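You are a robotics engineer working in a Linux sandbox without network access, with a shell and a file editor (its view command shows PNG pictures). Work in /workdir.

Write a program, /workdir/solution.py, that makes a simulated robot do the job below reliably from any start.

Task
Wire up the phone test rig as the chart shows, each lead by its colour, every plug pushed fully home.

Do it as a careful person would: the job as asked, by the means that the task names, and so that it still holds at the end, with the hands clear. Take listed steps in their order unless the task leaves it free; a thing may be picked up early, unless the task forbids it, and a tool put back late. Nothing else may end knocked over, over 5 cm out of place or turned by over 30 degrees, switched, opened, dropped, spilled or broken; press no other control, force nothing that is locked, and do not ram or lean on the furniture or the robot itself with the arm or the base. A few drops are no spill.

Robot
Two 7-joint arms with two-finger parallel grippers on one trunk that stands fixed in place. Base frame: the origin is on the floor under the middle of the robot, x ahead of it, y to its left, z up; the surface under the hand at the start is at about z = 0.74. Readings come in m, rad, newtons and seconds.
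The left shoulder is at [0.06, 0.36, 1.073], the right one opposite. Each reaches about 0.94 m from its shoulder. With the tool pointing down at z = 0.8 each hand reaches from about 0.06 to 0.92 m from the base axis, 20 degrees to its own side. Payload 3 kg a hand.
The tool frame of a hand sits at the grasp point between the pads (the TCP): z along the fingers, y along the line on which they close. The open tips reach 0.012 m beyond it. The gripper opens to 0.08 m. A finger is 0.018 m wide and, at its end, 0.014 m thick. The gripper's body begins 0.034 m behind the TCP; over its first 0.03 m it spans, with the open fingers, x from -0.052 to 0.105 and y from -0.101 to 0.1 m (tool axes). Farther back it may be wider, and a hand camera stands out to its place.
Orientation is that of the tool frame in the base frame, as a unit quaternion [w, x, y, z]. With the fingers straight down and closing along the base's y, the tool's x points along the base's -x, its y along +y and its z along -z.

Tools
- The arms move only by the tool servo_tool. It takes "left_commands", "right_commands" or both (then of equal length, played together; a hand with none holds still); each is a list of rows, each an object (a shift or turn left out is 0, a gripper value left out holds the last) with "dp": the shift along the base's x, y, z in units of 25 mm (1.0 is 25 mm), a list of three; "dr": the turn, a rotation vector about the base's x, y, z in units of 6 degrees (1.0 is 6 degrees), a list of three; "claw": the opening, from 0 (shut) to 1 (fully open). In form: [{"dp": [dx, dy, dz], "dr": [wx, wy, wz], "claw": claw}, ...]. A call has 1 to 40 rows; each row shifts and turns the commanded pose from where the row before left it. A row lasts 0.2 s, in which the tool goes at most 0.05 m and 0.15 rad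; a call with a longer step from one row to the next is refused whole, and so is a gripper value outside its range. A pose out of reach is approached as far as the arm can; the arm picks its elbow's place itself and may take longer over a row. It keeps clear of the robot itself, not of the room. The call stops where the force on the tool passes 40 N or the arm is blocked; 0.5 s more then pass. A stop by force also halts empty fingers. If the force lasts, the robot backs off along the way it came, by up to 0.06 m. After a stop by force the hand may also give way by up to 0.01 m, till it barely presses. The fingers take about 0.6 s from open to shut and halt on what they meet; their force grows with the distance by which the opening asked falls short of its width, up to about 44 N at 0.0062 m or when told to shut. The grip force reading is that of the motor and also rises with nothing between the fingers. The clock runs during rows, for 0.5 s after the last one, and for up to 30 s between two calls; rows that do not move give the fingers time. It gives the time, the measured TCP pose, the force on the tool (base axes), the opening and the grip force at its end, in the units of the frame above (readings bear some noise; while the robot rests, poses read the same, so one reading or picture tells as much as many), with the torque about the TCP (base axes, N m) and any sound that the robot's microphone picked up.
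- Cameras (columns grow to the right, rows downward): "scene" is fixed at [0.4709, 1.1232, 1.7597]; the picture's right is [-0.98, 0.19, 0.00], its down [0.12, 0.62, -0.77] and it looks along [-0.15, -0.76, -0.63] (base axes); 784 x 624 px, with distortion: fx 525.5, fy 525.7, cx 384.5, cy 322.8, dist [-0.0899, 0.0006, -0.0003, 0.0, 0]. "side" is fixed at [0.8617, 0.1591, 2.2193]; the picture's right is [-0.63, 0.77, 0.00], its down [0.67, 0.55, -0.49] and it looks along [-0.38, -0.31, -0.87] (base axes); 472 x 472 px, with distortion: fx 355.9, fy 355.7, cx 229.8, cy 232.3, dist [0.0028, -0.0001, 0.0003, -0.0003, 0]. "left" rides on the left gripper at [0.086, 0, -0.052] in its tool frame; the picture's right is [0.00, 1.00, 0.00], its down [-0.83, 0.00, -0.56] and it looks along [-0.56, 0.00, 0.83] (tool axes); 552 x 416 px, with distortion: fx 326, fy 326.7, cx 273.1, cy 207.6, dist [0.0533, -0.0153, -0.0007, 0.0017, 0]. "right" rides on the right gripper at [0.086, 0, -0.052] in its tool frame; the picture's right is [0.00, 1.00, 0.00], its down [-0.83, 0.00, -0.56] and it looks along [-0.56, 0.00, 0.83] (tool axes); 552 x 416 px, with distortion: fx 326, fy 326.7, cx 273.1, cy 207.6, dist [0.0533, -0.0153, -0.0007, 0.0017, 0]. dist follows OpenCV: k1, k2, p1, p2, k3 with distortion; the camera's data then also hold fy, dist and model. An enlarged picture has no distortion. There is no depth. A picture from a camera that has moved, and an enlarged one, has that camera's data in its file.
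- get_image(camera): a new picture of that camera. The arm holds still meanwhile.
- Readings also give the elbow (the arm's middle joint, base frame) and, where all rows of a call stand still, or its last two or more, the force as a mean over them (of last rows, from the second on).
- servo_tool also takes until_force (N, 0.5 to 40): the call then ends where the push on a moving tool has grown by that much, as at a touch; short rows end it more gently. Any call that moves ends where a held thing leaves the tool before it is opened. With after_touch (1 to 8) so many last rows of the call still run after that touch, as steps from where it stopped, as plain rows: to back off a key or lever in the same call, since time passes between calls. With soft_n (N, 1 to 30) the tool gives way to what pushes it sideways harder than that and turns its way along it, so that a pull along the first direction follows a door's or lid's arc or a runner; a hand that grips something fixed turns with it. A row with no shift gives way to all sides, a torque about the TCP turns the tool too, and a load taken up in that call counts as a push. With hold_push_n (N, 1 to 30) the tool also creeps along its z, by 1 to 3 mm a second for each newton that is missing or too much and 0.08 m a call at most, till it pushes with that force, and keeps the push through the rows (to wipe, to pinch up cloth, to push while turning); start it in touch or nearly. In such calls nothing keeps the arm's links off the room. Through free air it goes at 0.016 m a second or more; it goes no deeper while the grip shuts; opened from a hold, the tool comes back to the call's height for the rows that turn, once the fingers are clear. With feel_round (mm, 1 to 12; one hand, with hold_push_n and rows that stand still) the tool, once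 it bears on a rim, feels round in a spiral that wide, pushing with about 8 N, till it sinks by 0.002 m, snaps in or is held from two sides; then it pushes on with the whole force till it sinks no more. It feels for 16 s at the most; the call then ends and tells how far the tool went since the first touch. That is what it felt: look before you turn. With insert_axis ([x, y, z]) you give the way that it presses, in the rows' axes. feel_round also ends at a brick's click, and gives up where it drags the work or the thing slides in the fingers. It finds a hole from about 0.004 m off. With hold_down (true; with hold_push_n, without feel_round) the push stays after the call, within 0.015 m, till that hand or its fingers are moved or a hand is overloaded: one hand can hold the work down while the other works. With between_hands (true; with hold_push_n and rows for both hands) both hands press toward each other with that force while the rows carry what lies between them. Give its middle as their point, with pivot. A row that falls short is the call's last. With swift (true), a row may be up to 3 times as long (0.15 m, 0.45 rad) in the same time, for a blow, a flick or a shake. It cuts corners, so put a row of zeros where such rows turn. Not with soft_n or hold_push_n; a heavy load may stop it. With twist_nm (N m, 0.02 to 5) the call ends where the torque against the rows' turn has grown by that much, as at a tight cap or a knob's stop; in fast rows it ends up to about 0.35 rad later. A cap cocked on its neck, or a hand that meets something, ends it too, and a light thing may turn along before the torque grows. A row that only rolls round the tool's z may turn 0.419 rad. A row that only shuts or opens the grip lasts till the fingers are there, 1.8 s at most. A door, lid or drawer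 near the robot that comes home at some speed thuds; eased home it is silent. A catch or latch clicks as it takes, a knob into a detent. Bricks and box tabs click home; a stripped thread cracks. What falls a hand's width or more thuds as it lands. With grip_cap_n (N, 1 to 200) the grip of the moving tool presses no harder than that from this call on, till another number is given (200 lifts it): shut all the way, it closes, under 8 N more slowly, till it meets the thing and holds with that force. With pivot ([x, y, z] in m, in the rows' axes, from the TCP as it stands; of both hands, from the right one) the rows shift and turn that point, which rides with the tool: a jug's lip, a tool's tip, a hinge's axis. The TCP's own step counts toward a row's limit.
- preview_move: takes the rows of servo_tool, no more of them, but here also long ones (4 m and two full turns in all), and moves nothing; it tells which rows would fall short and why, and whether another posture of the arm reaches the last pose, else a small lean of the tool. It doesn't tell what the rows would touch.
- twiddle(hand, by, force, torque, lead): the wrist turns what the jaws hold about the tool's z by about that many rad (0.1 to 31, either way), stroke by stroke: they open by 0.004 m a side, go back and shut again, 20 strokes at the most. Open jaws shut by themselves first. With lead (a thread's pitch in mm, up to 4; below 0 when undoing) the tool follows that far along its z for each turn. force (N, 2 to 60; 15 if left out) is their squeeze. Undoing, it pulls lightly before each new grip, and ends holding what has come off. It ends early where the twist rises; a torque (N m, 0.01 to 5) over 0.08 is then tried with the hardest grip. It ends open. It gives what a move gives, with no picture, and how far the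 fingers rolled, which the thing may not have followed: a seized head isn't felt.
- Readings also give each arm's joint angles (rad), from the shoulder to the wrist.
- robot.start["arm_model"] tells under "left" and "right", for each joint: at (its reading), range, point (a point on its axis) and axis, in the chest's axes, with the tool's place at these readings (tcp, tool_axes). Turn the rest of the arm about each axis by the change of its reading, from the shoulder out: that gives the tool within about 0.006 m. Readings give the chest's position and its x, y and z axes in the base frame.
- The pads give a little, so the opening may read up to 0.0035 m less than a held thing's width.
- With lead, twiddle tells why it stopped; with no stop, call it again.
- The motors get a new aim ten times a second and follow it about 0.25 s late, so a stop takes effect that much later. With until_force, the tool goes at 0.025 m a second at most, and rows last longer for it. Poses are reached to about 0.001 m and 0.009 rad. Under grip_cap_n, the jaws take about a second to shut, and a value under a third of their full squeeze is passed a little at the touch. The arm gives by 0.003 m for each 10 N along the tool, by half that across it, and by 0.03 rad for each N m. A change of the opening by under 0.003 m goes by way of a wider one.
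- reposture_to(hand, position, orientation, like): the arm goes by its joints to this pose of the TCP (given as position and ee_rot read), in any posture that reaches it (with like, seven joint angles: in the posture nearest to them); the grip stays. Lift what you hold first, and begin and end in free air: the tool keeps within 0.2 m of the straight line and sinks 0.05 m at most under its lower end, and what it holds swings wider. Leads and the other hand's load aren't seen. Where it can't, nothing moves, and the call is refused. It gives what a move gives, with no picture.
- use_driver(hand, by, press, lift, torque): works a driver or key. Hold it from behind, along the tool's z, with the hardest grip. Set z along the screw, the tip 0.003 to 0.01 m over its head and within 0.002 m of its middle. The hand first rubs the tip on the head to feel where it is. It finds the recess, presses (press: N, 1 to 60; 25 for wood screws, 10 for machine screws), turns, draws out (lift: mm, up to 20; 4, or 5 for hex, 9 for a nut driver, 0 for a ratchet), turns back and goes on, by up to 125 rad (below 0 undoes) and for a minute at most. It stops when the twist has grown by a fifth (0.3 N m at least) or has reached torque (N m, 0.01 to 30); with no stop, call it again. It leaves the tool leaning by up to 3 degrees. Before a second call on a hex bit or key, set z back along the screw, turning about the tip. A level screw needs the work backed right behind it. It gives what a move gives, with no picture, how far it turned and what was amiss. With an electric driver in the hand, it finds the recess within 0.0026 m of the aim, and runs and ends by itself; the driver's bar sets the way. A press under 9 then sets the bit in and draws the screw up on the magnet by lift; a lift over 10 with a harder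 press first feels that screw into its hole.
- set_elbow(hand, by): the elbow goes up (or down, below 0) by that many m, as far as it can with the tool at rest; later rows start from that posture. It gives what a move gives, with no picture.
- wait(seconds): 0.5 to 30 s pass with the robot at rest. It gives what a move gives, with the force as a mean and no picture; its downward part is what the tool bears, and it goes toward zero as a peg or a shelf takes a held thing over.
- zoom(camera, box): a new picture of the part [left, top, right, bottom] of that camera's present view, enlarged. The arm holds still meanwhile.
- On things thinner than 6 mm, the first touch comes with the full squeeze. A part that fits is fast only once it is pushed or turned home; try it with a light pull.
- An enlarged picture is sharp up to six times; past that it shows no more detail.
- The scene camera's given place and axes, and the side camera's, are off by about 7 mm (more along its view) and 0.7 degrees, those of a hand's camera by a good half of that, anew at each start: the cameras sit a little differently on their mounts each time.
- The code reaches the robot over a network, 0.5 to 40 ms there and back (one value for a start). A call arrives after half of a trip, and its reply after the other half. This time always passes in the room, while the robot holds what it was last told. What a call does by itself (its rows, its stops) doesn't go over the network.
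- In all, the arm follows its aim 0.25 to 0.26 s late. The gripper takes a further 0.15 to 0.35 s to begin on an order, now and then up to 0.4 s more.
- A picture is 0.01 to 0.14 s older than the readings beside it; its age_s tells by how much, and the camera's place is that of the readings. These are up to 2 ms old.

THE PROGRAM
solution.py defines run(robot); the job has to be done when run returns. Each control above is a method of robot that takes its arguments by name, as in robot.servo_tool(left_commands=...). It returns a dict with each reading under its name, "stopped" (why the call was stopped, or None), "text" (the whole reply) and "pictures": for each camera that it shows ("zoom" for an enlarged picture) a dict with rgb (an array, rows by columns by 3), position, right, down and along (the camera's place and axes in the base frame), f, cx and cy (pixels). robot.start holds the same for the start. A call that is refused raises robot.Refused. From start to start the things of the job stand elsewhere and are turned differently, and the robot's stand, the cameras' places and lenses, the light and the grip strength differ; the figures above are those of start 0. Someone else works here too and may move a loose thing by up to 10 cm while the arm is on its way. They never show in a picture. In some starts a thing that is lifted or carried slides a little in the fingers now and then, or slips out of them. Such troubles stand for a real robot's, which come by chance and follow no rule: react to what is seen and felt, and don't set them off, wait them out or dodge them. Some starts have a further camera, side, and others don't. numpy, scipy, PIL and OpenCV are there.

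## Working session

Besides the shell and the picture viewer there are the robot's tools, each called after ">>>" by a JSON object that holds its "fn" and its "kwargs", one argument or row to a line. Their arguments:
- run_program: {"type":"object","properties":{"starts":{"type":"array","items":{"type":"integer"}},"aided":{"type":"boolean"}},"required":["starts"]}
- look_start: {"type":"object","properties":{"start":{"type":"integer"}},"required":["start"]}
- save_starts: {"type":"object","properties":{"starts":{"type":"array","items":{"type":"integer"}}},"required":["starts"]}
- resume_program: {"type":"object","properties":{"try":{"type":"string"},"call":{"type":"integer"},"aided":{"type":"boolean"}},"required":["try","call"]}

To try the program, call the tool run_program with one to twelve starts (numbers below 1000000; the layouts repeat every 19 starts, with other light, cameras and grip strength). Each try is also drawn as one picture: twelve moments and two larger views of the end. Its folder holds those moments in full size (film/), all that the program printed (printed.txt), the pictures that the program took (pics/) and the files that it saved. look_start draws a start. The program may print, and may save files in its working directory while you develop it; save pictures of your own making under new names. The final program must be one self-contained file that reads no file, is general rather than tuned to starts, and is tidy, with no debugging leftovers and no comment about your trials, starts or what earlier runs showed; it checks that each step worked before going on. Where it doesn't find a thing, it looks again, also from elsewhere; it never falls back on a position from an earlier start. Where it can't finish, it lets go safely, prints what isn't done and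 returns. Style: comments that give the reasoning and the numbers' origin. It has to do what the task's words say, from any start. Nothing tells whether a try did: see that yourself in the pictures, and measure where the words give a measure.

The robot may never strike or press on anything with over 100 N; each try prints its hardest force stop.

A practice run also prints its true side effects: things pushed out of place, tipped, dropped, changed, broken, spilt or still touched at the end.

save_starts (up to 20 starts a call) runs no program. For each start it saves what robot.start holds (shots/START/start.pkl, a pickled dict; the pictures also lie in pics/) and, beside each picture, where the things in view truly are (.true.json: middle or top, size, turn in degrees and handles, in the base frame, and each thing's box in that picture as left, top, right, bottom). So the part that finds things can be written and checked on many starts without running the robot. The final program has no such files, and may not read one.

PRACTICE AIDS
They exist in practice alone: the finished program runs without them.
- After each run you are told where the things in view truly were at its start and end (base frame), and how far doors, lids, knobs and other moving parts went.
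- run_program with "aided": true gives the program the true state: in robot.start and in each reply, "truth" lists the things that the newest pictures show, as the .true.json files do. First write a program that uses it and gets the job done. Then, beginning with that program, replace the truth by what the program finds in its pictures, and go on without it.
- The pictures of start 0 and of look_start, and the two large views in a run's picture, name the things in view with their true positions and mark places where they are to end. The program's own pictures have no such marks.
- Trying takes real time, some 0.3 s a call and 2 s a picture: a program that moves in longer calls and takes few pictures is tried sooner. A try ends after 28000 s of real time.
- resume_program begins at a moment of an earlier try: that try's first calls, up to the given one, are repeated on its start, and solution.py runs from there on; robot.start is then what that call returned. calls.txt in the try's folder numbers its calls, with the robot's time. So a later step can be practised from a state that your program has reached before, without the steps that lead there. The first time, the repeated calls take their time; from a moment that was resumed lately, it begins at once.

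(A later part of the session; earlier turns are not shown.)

```bash
cd /workdir; ls; echo; cat src/a_model.py
```

```text
ba0.py
colstat.py
dev.py
exlib.py
mont.py
pics
runs
shots
solution.py
src
start0
t1.py
tile.py
v

"""Wire up the phone test rig as its chart shows.

The two hand cameras are first calibrated on the rig's own sockets. Then, plug by plug: one hand
finds the plug from above and picks it up, the other hand's camera measures from the side how it
sits in the fingers, and the plug is felt into its socket until it snaps home.

Places are in the bench frame (metres): the origin lies on the bench under the leftmost socket, x
points into the instruments, y to the left and z up. Loose plugs therefore have x < 0.
"""
from collections import namedtuple
from itertools import product

import cv2
import numpy as np
from scipy.optimize import least_squares
from scipy.spatial.transform import Rotation
import pickle  #DBG
LOG = []  #DBG
def log(*a):  #DBG
    if not LOG: LOG.append(open('log.txt', 'w'))  #DBG
    print(*[np.round(v, 4).tolist() if isinstance(v, (np.ndarray, float)) else v for v in a], file=LOG[0], flush=True)  #DBG

# ---------------------------------------------------------------------------------------------
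# The equipment. Sizes are the parts' own, measured in calibrated close-up pictures.
# ---------------------------------------------------------------------------------------------

BENCH_Z = 0.74          # the bench top in the base frame, as the robot's data sheet gives it
SOCKET_PITCH = 0.038
SOCKET_Z = 0.035
BOX_MARGIN = 0.025      # a case reaches this far beyond its outer sockets
BOX_DEPTH = 0.15

# Name, height, distance from the previous socket to its first one, and its sockets.
INSTRUMENTS = [
    ("SUPPLY", 0.102, 0.0, [("-", "banana"), ("+", "banana")]),
    ("METER", 0.093, 0.073, [("A", "banana"), ("COM", "banana"), ("V", "banana")]),
    ("FIXTURE", 0.070, 0.072, [("GND", "banana"), ("BATT", "banana"), ("TEST", "banana"),
                               ("UART", "uart"), ("AUDIO", "audio"), ("USB", "usb-c")]),
    ("PROGRAMMER", 0.070, 0.068, [("UART", "uart"), ("AUDIO", "audio"), ("USB", "usb-c"),
                                  ("12V", "barrel")]),
    ("HUB", 0.070, 0.065, [("1", "usb-a"), ("2", "usb-a"), ("12V", "barrel")]),
]

# Width and height of the moulded body, length of the metal tip, and the half sizes of the inner
# outline printed round the socket (one number for a circle).
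Kind = namedtuple("Kind", "width height tip outline")
KINDS = {
    "banana": Kind(0.011, 0.011, 0.016, (0.0029,)),
    "audio": Kind(0.010, 0.010, 0.014, (0.0027,)),
    "barrel": Kind(0.011, 0.011, 0.0095, (0.0037,)),
    "uart": Kind(0.015, 0.012, 0.013, (0.0068, 0.005)),
    "usb-c": Kind(0.012, 0.007, 0.0065, (0.0052, 0.0024)),
    "usb-a": Kind(0.016, 0.008, 0.010, (0.007, 0.0032)),
}
BODY_LENGTH = 0.028     # of every plug
BOOT_LENGTH = 0.009     # the tapered strain relief behind the body
CABLE_RADIUS = 0.002

# Hue (degrees) and saturation of the coloured leads once the grey bench is balanced to neutral.
HUES = {"pink": (337, 0.40), "red": (2, 0.62), "orange": (23, 0.70), "yellow": (45, 0.70),
        "green": (132, 0.52), "blue": (220, 0.65), "purple": (268, 0.48)}
COLOURS = list(HUES) + ["black", "white"]

Socket = namedtuple("Socket", "name kind place")


def lay_out_rig():
    """The sockets from left to right, and each instrument's case as (low corner, high corner)."""
    sockets, cases, y = [], {}, 0.0
    for box, height, gap, ports in INSTRUMENTS:
        first = y - gap
        for i, (label, kind) in enumerate(ports):
            y = first - i * SOCKET_PITCH
            sockets.append(Socket(f"{box} {label}", kind, np.array([0.0, y, SOCKET_Z])))
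        cases[box] = (np.array([0.0, y - BOX_MARGIN, 0.0]),
                      np.array([BOX_DEPTH, first + BOX_MARGIN, height]))
    return sockets, cases


SOCKETS, CASES = lay_out_rig()
X, Y, Z = np.eye(3)


class Trouble(Exception):
    """A step did not work; the message says what was seen or felt."""


# ---------------------------------------------------------------------------------------------
# Poses
# ---------------------------------------------------------------------------------------------

class Pose:
    """A rigid placement: position p and rotation matrix r."""

    def __init__(self, p=(0, 0, 0), r=np.eye(3)):
        self.p, self.r = np.array(p, float), np.array(r, float)

    def __matmul__(self, other):
        return Pose(self.apply(other.p), self.r @ other.r)

    def apply(self, points):
        return np.asarray(points) @ self.r.T + self.p

    def inverse(self):
        return Pose(-self.r.T @ self.p, self.r.T)

    def shifted(self, by):
        return Pose(self.p + by, self.r)

    def turn_to(self, other):
        return Rotation.from_matrix(other.r @ self.r.T).as_rotvec()

    def toward(self, other, share):
        return Pose(self.p + share * (other.p - self.p), turned(share * self.turn_to(other)) @ self.r)

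    @property
    def heading(self):
        return np.arctan2(self.r[1, 0], self.r[0, 0])


def turned(rotation_vector):
    return Rotation.from_rotvec(rotation_vector).as_matrix()


def unit(v):
    return v / np.linalg.norm(v, axis=-1, keepdims=True)


def wrap(angle):
    return (angle + np.pi) % (2 * np.pi) - np.pi


def camera_behind(heading, tilt):
    """Fingers down but for `tilt` toward `heading`; the camera trails and looks that way."""
    return turned(heading * Z) @ turned(-tilt * Y) @ np.diag([-1.0, 1.0, -1.0])


def camera_ahead(heading, tilt):
    """The same with the hand turned round, so that the tilt lifts the camera over the cases."""
    return camera_behind(heading + np.pi, -tilt)


def ramp(value, low, high):
    return np.clip((value - low) / (high - low), 0, 1)
```

```bash
cd /workdir; cat src/b_view.py; echo ------; cat exlib.py; echo ------; cat t1.py; echo -----; cat dev.py; cat tile.py mont.py
```

```text
# ---------------------------------------------------------------------------------------------
# Pictures
# ---------------------------------------------------------------------------------------------

def stated_camera_pose(picture):
    axes = np.column_stack([picture[k] for k in ("right", "down", "along")])
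    return Pose(picture["position"], Rotation.from_matrix(axes).as_matrix())


class View:
    """A picture, white-balanced, with its camera's pose."""

    def __init__(self, picture, pose, cast=(1, 1, 1)):
        self.picture, self.pose = picture, pose
        self.rgb = picture["rgb"].astype(np.float32) / np.float32(cast)

    def project(self, points):
        c = (np.asarray(points) - self.pose.p) @ self.pose.r
        depth = np.maximum(c[..., 2], 1e-4)
        # The lens model folds back far outside the picture, so such points are held at its rim.
        x, y = np.clip(c[..., 0] / depth, -1.3, 1.3), np.clip(c[..., 1] / depth, -1.3, 1.3)
        data = self.picture
        k1, k2, p1, p2, k3 = data.get("dist", np.zeros(5))
        rr = x * x + y * y
        gain = 1 + rr * (k1 + rr * (k2 + rr * k3))
        u = x * gain + 2 * p1 * x * y + p2 * (rr + 2 * x * x)
        v = y * gain + 2 * p2 * x * y + p1 * (rr + 2 * y * y)
        return np.stack([data["f"] * u + data["cx"], data.get("fy", data["f"]) * v + data["cy"]], -1)

    def shows(self, points, border=0):
        pixels, size = self.project(points), np.array(self.rgb.shape[1::-1])
        return ((pixels >= border) & (pixels <= size - 1 - border)).all(-1)

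    def sample(self, image, points, outside=cv2.BORDER_REPLICATE):
        """The values of `image` (sized like the picture) at a 2-D array of points."""
        pixels = self.project(points).astype(np.float32)
        return cv2.remap(image, pixels[..., 0], pixels[..., 1], cv2.INTER_LINEAR, borderMode=outside)


def blurred(image, sigma):
    return cv2.GaussianBlur(image, (0, 0), sigma)


def hue_match(rgb, colour):
    """0..1: how fully a pixel is covered by this coloured lead."""
    hue, saturation = HUES[colour]
    hsv = cv2.cvtColor(np.maximum(rgb, 1e-3).astype(np.float32), cv2.COLOR_RGB2HSV)
    off = np.abs((hsv[..., 0] - hue + 180) % 360 - 180)
    # The closest hues are 21 degrees apart; a half-covered pixel has half the saturation.
    return ramp(-off, -14, -8) * ramp(hsv[..., 1] / saturation, 0.25, 0.75) * ramp(hsv[..., 2], 12, 25)


def colour_cast(picture):
    """The tint of the light and the camera, read off the grey that fills most of a bench view."""
    rgb = picture["rgb"].reshape(-1, 3).astype(np.float32) + 1
    grey = rgb[(rgb.min(1) > 0.72 * rgb.max(1)) & (rgb.max(1) > 50) & (rgb.max(1) < 220)]
    return np.median(grey / grey.mean(1, keepdims=True), 0)


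def grid(origin, row_step, column_step, rows, columns):
    return (np.asarray(origin) + np.arange(rows)[:, None, None] * row_step
            + np.arange(columns)[None, :, None] * column_step)


# ---------------------------------------------------------------------------------------------
# Finding the rig, and calibrating the cameras on it
# ---------------------------------------------------------------------------------------------

def rough_rig_place(views):
    """The bench frame to about a centimetre, from the three coloured cases in base-frame views."""
    places = grid([0.5, -0.1, BENCH_Z], 0.006 * X, 0.006 * Y, 75, 140).reshape(-1, 1, 3)
    scores = []
    for box, colour in (("METER", "yellow"), ("PROGRAMMER", "red"), ("HUB", "blue")):
        low, high = CASES[box]
        across = np.linspace(low[1] + 0.008, high[1] - 0.008, 9)
        inside = [(x, y, z) for y in across
                  for x, z in ((0.005, high[2]), (0.04, high[2]), (0, 0.008), (0, 0.02))]
        outside = [(x, y, 0) for y in across for x in (-0.008, -0.02)]
        outside += [(0, y, z) for y in (low[1] - 0.008, high[1] + 0.008) for z in (0.02, 0.04, 0.06)]
        best = 0
        for view in views:
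            match = hue_match(view.rgb, colour).astype(np.float32)
            on, off = (view.sample(match, places + np.array(points), cv2.BORDER_CONSTANT).mean(1)
                       for points in (inside, outside))
            best = np.maximum(best, on - off)
        scores.append(best)
    total = np.sum(scores, 0)
    if total.max() < 1.0:       # less than two of the three cases fit
        raise Trouble("the instruments were not found")
    log('rough', places[total.argmax(), 0], np.array(scores)[:, total.argmax()])  #DBG
    return Pose(places[total.argmax(), 0])


FACE_STEP = 0.00025     # metres per pixel of a squared-up front panel


def line_strength(image):
    """Strong on thin lines and on edges alike, as an outline is one or the other by its case."""
    return blurred(np.abs(blurred(image, 1.2) - blurred(image, 3.5)), 1.5)


def socket_template(kind):
    """The two outlines printed round a socket: 15.5 mm across if round, else 21 x 15.5 mm."""
    z, y = np.abs(np.mgrid[-40:41, -52:53]) * FACE_STEP
    inner = KINDS[kind].outline
    if len(inner) == 1:
        gaps = [np.hypot(y, z) - radius for radius in (inner[0], 0.0077)]
    else:
        gaps = [np.maximum(y - a, z - b) for a, b in (inner, (0.0105, 0.0077))]
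    return sum(np.exp(-0.5 * (gap / 0.0009) ** 2) for gap in gaps).astype(np.float32)


def peak(score):
    """Row and column of the highest value, to a fraction of a pixel; None if it is at the rim."""
    i, j = np.unravel_index(score.argmax(), score.shape)
    if not (0 < i < score.shape[0] - 1 and 0 < j < score.shape[1] - 1):
        return None
    return np.array([k + 0.5 * (a - c) / min(a - 2 * b + c, -1e-9)
                     for k, (a, b, c) in ((i, score[i - 1:i + 2, j]), (j, score[i, j - 1:j + 2]))])


def find_sockets(view, reach):
    """(socket, pixel) for the sockets that the view shows within `reach` of where they should be."""
    grey, margin, found = np.log(view.rgb.mean(2) + 20), int(reach / FACE_STEP), []
    for socket in SOCKETS:
        if not view.shows(socket.place, 20) or unit(socket.place - view.pose.p)[0] < 0.45:
            continue
        template = socket_template(socket.kind)
        rows, columns = np.array(template.shape) + 2 * margin
        corner = socket.place + FACE_STEP * (rows // 2 * Z + columns // 2 * Y)
        panel = view.sample(grey, grid(corner, -FACE_STEP * Z, -FACE_STEP * Y, rows, columns))
        score = cv2.matchTemplate(line_strength(panel), template, cv2.TM_CCOEFF_NORMED)
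        at = peak(score)
        if at is not None and score.max() > 0.3:
            down, right = (at - margin) * FACE_STEP
            found.append((socket, view.project(socket.place - down * Z - right * Y)))
    return found


def calibrate(shots, bench):
    """Fit the bench frame and each camera's mounting error to pictures of the sockets.

    `shots` maps each hand to its pictures. Returns the frame, the errors and the mean miss.
    """
    def unpack(v):
        frame = Pose(bench.p + v[:3], turned(v[3] * Z))
        return frame, {hand: Pose(e[:3], turned(e[3:])) for hand, e in zip(shots, v[4:].reshape(-1, 6))}

    views = [(hand, stated_camera_pose(picture), View(picture, None))
             for hand in shots for picture in shots[hand]]

    def place_views(v):
        frame, errors = unpack(v)
        for hand, stated, view in views:
            view.pose = frame.inverse() @ stated @ errors[hand]

    def misses(v):
        place_views(v)
        return np.concatenate([((view.project(places) - pixels) / view.picture["f"]
                                * np.linalg.norm(places - view.pose.p, axis=1)[:, None]).ravel()
                               for view, places, pixels in seen])

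    # The data sheet's mounting errors (4 mm, 0.4 degrees) serve as a weak prior.
    spread = np.array([1, 1, 0.005, 0.1] + len(shots) * (3 * [0.004] + 3 * [0.007]))
    v = np.zeros(len(spread))
    for reach, noise in ((0.014, 0.001), (0.006, 0.0003), (0.003, 0.00015)):
        place_views(v)
        seen = [(view, np.array([s.place for s, _ in found]), np.array([p for _, p in found]))
                for _, _, view in views if (found := find_sockets(view, reach))]
        if len(seen) < 0.7 * len(views):
            raise Trouble("too few sockets were seen to calibrate the cameras")
        fit = least_squares(lambda u: np.r_[misses(u) / noise, u / spread], v, loss="cauchy", x_scale=0.001)
        v = fit.x
        log('calib', [len(s[1]) for s in seen], np.median(np.abs(misses(v))) * 1e3, v * 1e3)  #DBG
    calibrate.fit, calibrate.seen, calibrate.miss = fit, seen, misses(v)  #DBG
    return *unpack(v), np.median(np.abs(misses(v)))


------
import numpy as np, pickle
from scipy.spatial.transform import Rotation as Rot
def rot(q): return Rot.from_quat([q[1],q[2],q[3],q[0]])
D=rot([0,0,1,0])
def O(tilt,yaw=0,roll=0): return Rot.from_euler('z',yaw,degrees=True)*Rot.from_euler('y',-tilt,degrees=True)*D*Rot.from_euler('z',roll,degrees=True)
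LOG=open('log.txt','w')
def log(*a): print(*a,file=LOG,flush=True)
class X:
    def __init__(s,robot):
        s.robot=robot; s.r=robot.start
        s.cmd={h:(np.array(s.r[h+'_position']),rot(s.r[h+'_ee_rot'])) for h in('left','right')}
    def err(s,h,p=None,R=None):
        if p is None: p,R=s.cmd[h]
        return np.array(s.r[h+'_position'])-p,(rot(s.r[h+'_ee_rot'])*R.inv()).as_rotvec()
    def rep(s,h,tag='',p=None,R=None):
        r=s.r;e,w=s.err(h,p,R)
        log(tag,h[0],r['time'],r[h+'_position'],'e',np.round(e*1e3,1),np.round(w*1e3),'F',r[h+'_contact_force'],'w',r[h+'_width'],r[h+'_grip_force'],r['stopped'] or '',[ (k,v) for k,v in r.items() if not k.startswith(('left','right','chest')) and k not in('stopped','text','time','pictures','truth')] or '')
    def go(s,h,p,R=None,claw=None,extra=0,step=0.04,tag='',**kw):
        p0,R0=s.cmd[h]; R=R0 if R is None else R
        dp=np.array(p)-p0; dr=(R*R0.inv()).as_rotvec()
        n=int(max(1,np.ceil(np.linalg.norm(dp)/step),np.ceil(np.linalg.norm(dr)/0.12)))
        row=dict(dp=list(dp/n/0.025),dr=list(np.degrees(dr)/n/6))
        if claw is not None: row['claw']=claw
        s.r=s.robot.servo_tool(**{h+'_commands':[row]*n+[{}]*extra},**kw)
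        s.cmd[h]=(np.array(p),R)
        s.rep(h,tag)
        return s.r
    def fine(s,h,p,R,n=3,**kw):
        p=np.array(p)
        s.go(h,p,R,extra=1,**kw)
        for i in range(n):
            e,w=s.err(h,p,R)
            if np.linalg.norm(e)<.0003 and np.linalg.norm(w)<.006: break
            s.go(h,s.cmd[h][0]-e,Rot.from_rotvec(-w)*s.cmd[h][1],extra=1,tag='  fix')
            s.rep(h,'    ->',p,R)
    def pic(s,h,z=True,box=(138,104,414,312)):
        if z!=2: s.robot.get_image(camera=h)
        if z: s.robot.zoom(camera=h,box=list(box))
def plugs(r,col):
    T=r['truth']; T=T['things'] if isinstance(T,dict) else T
    lead=[t for t in T if t['name']==col+' test lead'][0]; C=np.array(lead['corners'])
    out=[]
    for t in T:
        if t['name']==col+' plug':
            c=np.array(t['centre']); e=C[np.argmin(np.abs(np.linalg.norm(C-c,axis=1)-0.024))]
            a=np.radians(t['yaw']+90); u=np.array([np.cos(a),np.sin(a),0])
            if u@(c-e)<0: u=-u
            out.append((c-0.003*u,np.degrees(np.arctan2(u[1],u[0])),t['tilt']))
    return sorted(out,key=lambda o:-o[0][1])
------
exec(open('src/a_model.py').read()+open('src/b_view.py').read())
log=lambda *a:print(*[np.round(v,3).tolist() if isinstance(v,(np.ndarray,float)) else v for v in a])
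from dev import loadpic,glob
from mont import load
for i in range(19):
    s=load(i)
    try:
        vs=[View(p,stated_camera_pose(p),colour_cast(p)) for p in (s['pictures']['left'],s['pictures']['right'])]
        print(i,end=' ');b=rough_rig_place(vs)
    except Trouble as e: print(e)
shots={'left':[],'right':[]}
for f in sorted(glob.glob('runs/003_start0/pics/*t.png')):
    p=loadpic(f); n=int(p['name'][:3])
    if 20<n<80: shots[p['name'][4:]].append(p)
for d in ([0,0,0],[.008,.008,0],[-.008,-.008,0]):
    fr,er,m=calibrate(shots,Pose(np.array([.712,.344,.74])+d)); print(fr.p)
-----
import json,cv2,numpy as np,glob
from tile import tile
def loadpic(f):
    f=f.replace('.png','').replace('.json','')
    d=json.load(open(f+'.json')); d={k:(np.array(v) if isinstance(v,list) else v) for k,v in d.items()}
    d['rgb']=cv2.imread(f+'.png')[:,:,::-1].copy(); d['name']=f.split('/')[-1]
    return d
def proj(p,X):
    X=np.asarray(X,float)-p['position']
    x,y,z=X@p['right'],X@p['down'],X@p['along']
    x=x/z;y=y/z
    if 'dist' in p:
        k1,k2,p1,p2,k3=p['dist'];r=x*x+y*y;g=1+k1*r+k2*r*r+k3*r**3
        x,y=x*g+2*p1*x*y+p2*(r+2*x*x),y*g+p1*(r+2*y*y)+2*p2*x*y
    return np.stack([p['f']*x+p['cx'],p.get('fy',p['f'])*y+p['cy']],-1)
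def rect(p,o,u,v,w,h):
    g=np.asarray(o)+np.arange(w)[None,:,None]*np.asarray(u)+np.arange(h)[:,None,None]*np.asarray(v)
    m=proj(p,g).astype(np.float32)
    return cv2.remap(p['rgb'],m[...,0],m[...,1],cv2.INTER_CUBIC)
def save(n,im): cv2.imwrite(n,np.ascontiguousarray(im[:,:,::-1]) if im.ndim==3 else im)
from scipy.spatial.transform import Rotation as Rot
def corr(p,c):
    q=dict(p); R=np.array([p['right'],p['down'],p['along']]).T
    R=Rot.from_matrix(R).as_matrix()
    q['position']=p['position']+R@c[:3]; R=R@Rot.from_rotvec(c[3:]).as_matrix()
    q['right'],q['down'],q['along']=R.T; return q
C0={'left': np.array([  1.1,  -2.3,  -3.7, -10.4,  -4.2,   6.8])/1e3, 'right': np.array([ 3.7, -0.3,  1.6, -0.3,  3.3,  4.3])/1e3}
import sys,cv2,numpy as np
# tile.py out cols [r] files...
def tile(ims,cols):
    H=max(i.shape[0] for i in ims);W=max(i.shape[1] for i in ims)
    rows=(len(ims)+cols-1)//cols
    o=np.zeros((rows*H,cols*W,3),np.uint8)
    for k,i in enumerate(ims): o[k//cols*H:k//cols*H+i.shape[0],k%cols*W:k%cols*W+i.shape[1]]=i
    return o
if __name__=='__main__':
    out=sys.argv[1];cols=int(sys.argv[2]);fs=sys.argv[3:]
    r=fs[0]=='r'
    if r: fs=fs[1:]
    ims=[]
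    for f in fs:
        i=cv2.imread(f)
        if r: i=i[::-1,::-1].copy()
        cv2.putText(i,f.split('/')[-1][:-4],(3,12),0,0.45,(0,255,255),1)
        ims.append(i)
    cv2.imwrite(out,tile(ims,cols))
import pickle,sys,numpy as np,cv2
def load(i): return pickle.load(open(f'shots/{i}/start.pkl','rb'))
if __name__=='__main__':
  for g in range(0,19,3):
    rows=[]
    for i in range(g,min(g+3,19)):
        s=load(i)
        r=np.hstack([s['pictures']['left']['rgb'][::-1,::-1],s['pictures']['right']['rgb'][::-1,::-1]]).copy()
        cv2.putText(r,str(i),(5,25),0,0.8,(255,0,0),2)
        rows.append(r)
    cv2.imwrite(f'v/m{g}.png',np.vstack(rows)[:,:,::-1])
```

View /workdir/start0/pics/000_scene.png

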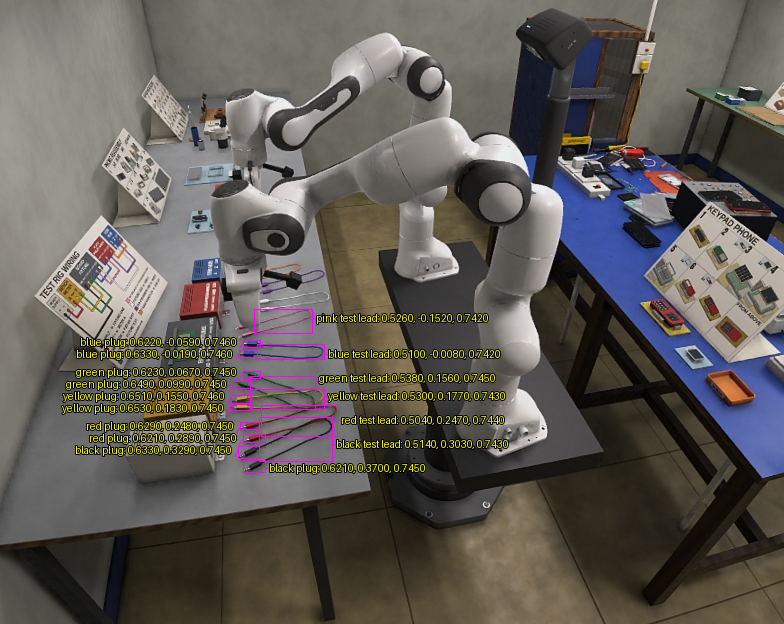

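```bash
cd /workdir; ls v; ls runs/*/; ls runs/003_start0/pics | tr '\n' ' '; cat solution.py | tail -60
```

```text
a.png
b.png
m0.png
m12.png
m15.png
m18.png
m3.png
m6.png
m9.png
runs/002_start0/:
calls.txt
film
film.png
pics
printed.txt
solution.py

runs/003_start0/:
calls.txt
film
film.png
pics
printed.txt
solution.py

runs/004_start0/:
calls.txt
film
film.png
log.txt
pics
printed.txt
solution.py

runs/005_start0/:
calls.txt
film
film.png
log.txt
pics
printed.txt
solution.py

runs/006_start0/:
calls.txt
film
film.png
log.txt
pics
printed.txt
solution.py

runs/007_start0/:
calls.txt
film
film.png
log.txt
pics
printed.txt
solution.py
000_left.json 000_left.png 000_right.json 000_right.png 000_scene.json 000_scene.png 000_side.json 000_side.png 006_left.json 006_left.png 007_zoom.json 007_zoom.png 011_left.json 011_left.png 012_zoom.json 012_zoom.png 013_zoom.json 013_zoom.png 021_left.json 021_left.png 022_zoom.json 022_zoom.png 026_left.json 026_left.png 027_zoom.json 027_zoom.png 030_left.json 030_left.png 031_zoom.json 031_zoom.png 035_left.json 035_left.png 036_zoom.json 036_zoom.png 039_left.json 039_left.png 040_zoom.json 040_zoom.png 044_left.json 044_left.png 045_zoom.json 045_zoom.png 051_right.json 051_right.png 052_zoom.json 052_zoom.png 055_right.json 055_right.png 056_zoom.json 056_zoom.png 060_right.json 060_right.png 061_zoom.json 061_zoom.png 064_right.json 064_right.png 065_zoom.json 065_zoom.png 068_right.json 068_right.png 070_zoom.json 070_zoom.png 073_right.json 073_right.png 074_zoom.json 074_zoom.png 078_right.json 078_right.png 079_zoom.json 079_zoom.png 085_right.json 085_right.png 086_zoom.json 086_zoom.png 090_right.json 090_right.png 091_zoom.json 091_zoom.png 094_right.json 094_right.png         for i in range(n):
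            e,w=s.err(h,p,R)
            if np.linalg.norm(e)<.0003 and np.linalg.norm(w)<.006: break
            s.go(h,s.cmd[h][0]-e,Rot.from_rotvec(-w)*s.cmd[h][1],extra=1,tag='  fix')
            s.rep(h,'    ->',p,R)
    def pic(s,h,z=True,box=(138,104,414,312)):
        if z!=2: s.robot.get_image(camera=h)
        if z: s.robot.zoom(camera=h,box=list(box))
def plugs(r,col):
    T=r['truth']; T=T['things'] if isinstance(T,dict) else T
    lead=[t for t in T if t['name']==col+' test lead'][0]; C=np.array(lead['corners'])
    out=[]
    for t in T:
        if t['name']==col+' plug':
            c=np.array(t['centre']); e=C[np.argmin(np.abs(np.linalg.norm(C-c,axis=1)-0.024))]
            a=np.radians(t['yaw']+90); u=np.array([np.cos(a),np.sin(a),0])
            if u@(c-e)<0: u=-u
            out.append((c-0.003*u,np.degrees(np.arctan2(u[1],u[0])),t['tilt']))
    return sorted(out,key=lambda o:-o[0][1])
def run(robot):
    x=X(robot); h='right'
    x.go('left',[0.45,0.35,1.0],O(0,0,0))
    x.go(h,[0.6,-0.2,0.95],O(0,0,-90))
    x.go(h,[0.6,-0.2,0.92],O(0,0,-179))
    def sync():
        if x.r['stopped']: x.cmd[h]=(np.array(x.r[h+'_position']),rot(x.r[h+'_ee_rot']))
    def one(c,yaw,sy,H,pin,tests):
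        log('=====',c)
        a=np.radians(yaw); u=np.array([np.cos(a),np.sin(a),0])
        g=np.array([*c,0.755])-0.003*u
        x.go(h,[*g[:2],0.85],O(15,yaw,180),claw=0.33)
        x.fine(h,g+[0,0,0.012],O(15,yaw,180),n=1,step=.02)
        x.go(h,g,step=0.003,extra=1,tag='down')
        x.go(h,x.cmd[h][0],claw=0,extra=3,tag='shut'); x.pic(h,2,(206,190,344,294))
        off=np.array([*c,0.74+H/2])-x.r[h+'_position']; off=np.array([off@u+0.014+pin,0,off[2]])
        x.go(h,g+[0,0,0.04],step=0.01,extra=1,tag='lift'); x.pic(h,2,(206,190,344,294))
        for dy,dz,pitch,yw,roll,feel in tests:
            Q=Rot.from_euler('zyx',[yw,-pitch,roll],degrees=True)
            o=Q.apply(off)
            p=np.array([0.7123-0.003,sy+dy/1e3,0.775+dz/1e3])-o
            x.fine(h,p,Q*O(15,0,180),n=2,step=.01)
            e=(np.array(x.r[h+'_position'])-p)*1e3
            if feel:
                x.r=robot.servo_tool(right_commands=[{}]*3,hold_push_n=15,feel_round=4,insert_axis=[1,0,0])
                x.cmd[h]=(np.array(x.r[h+'_position']),rot(x.r[h+'_ee_rot']))
            else:
                x.go(h,x.cmd[h][0]+[0.003+pin+0.005,0,0],step=.001,until_force=14); sync()
            t=(np.array(x.r[h+'_position'])+o-[0.7123,sy,0.775])*1e3
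            log('TEST',round(dy+e[1],1),round(dz+e[2],1),pitch,yw,roll,feel,'tip',t.round(1),x.r[h+'_contact_force'],x.r.get('heard'),x.r['time'],(x.r['stopped'] or '')[:90],x.r['text'].split('\n')[-2:] if feel else '')
            if t[0]>2:
                x.go(h,x.cmd[h][0]-[t[0]/1e3+0.006,0,0],step=.002,until_force=25); sync()
                log('   out',((np.array(x.r[h+'_position'])+o-[0.7123,sy,0.775])*1e3).round(1),x.r[h+'_contact_force'],x.r.get('heard'),(x.r['stopped'] or '')[:90])
            x.go(h,p-[0.003,0,0],step=.004); sync()
        x.go(h,[0.62,sy,0.79],O(15,0,180),step=.02); x.pic(h,2,(206,190,344,294))
        x.go(h,g+[0,0,0.02],O(15,yaw,180),step=.02); x.go(h,g+[0,0,0.002],step=.004)
        x.go(h,x.cmd[h][0],claw=0.3,extra=3,tag='open')
        x.go(h,x.cmd[h][0]+[-0.02,0,0.08],step=0.02)
    T=[(0,0,0,0,0,0),(0,1.5,0,0,0,0),(0,-1.5,0,0,0,0),(1.5,0,0,0,0,0),(0,2.5,0,0,0,0),(2.5,0,0,0,0,0),(0,0,6,0,0,0),(0,0,0,6,0,0),(0,0,0,0,6,0),(0,0,-12,0,0,0),(2,3,0,0,0,1)]
    one([0.5787,-0.2170],2,-0.1053,0.007,0.0065,T)
    one([0.6302,-0.0183],-15,-0.0292,0.012,0.013,T)
```

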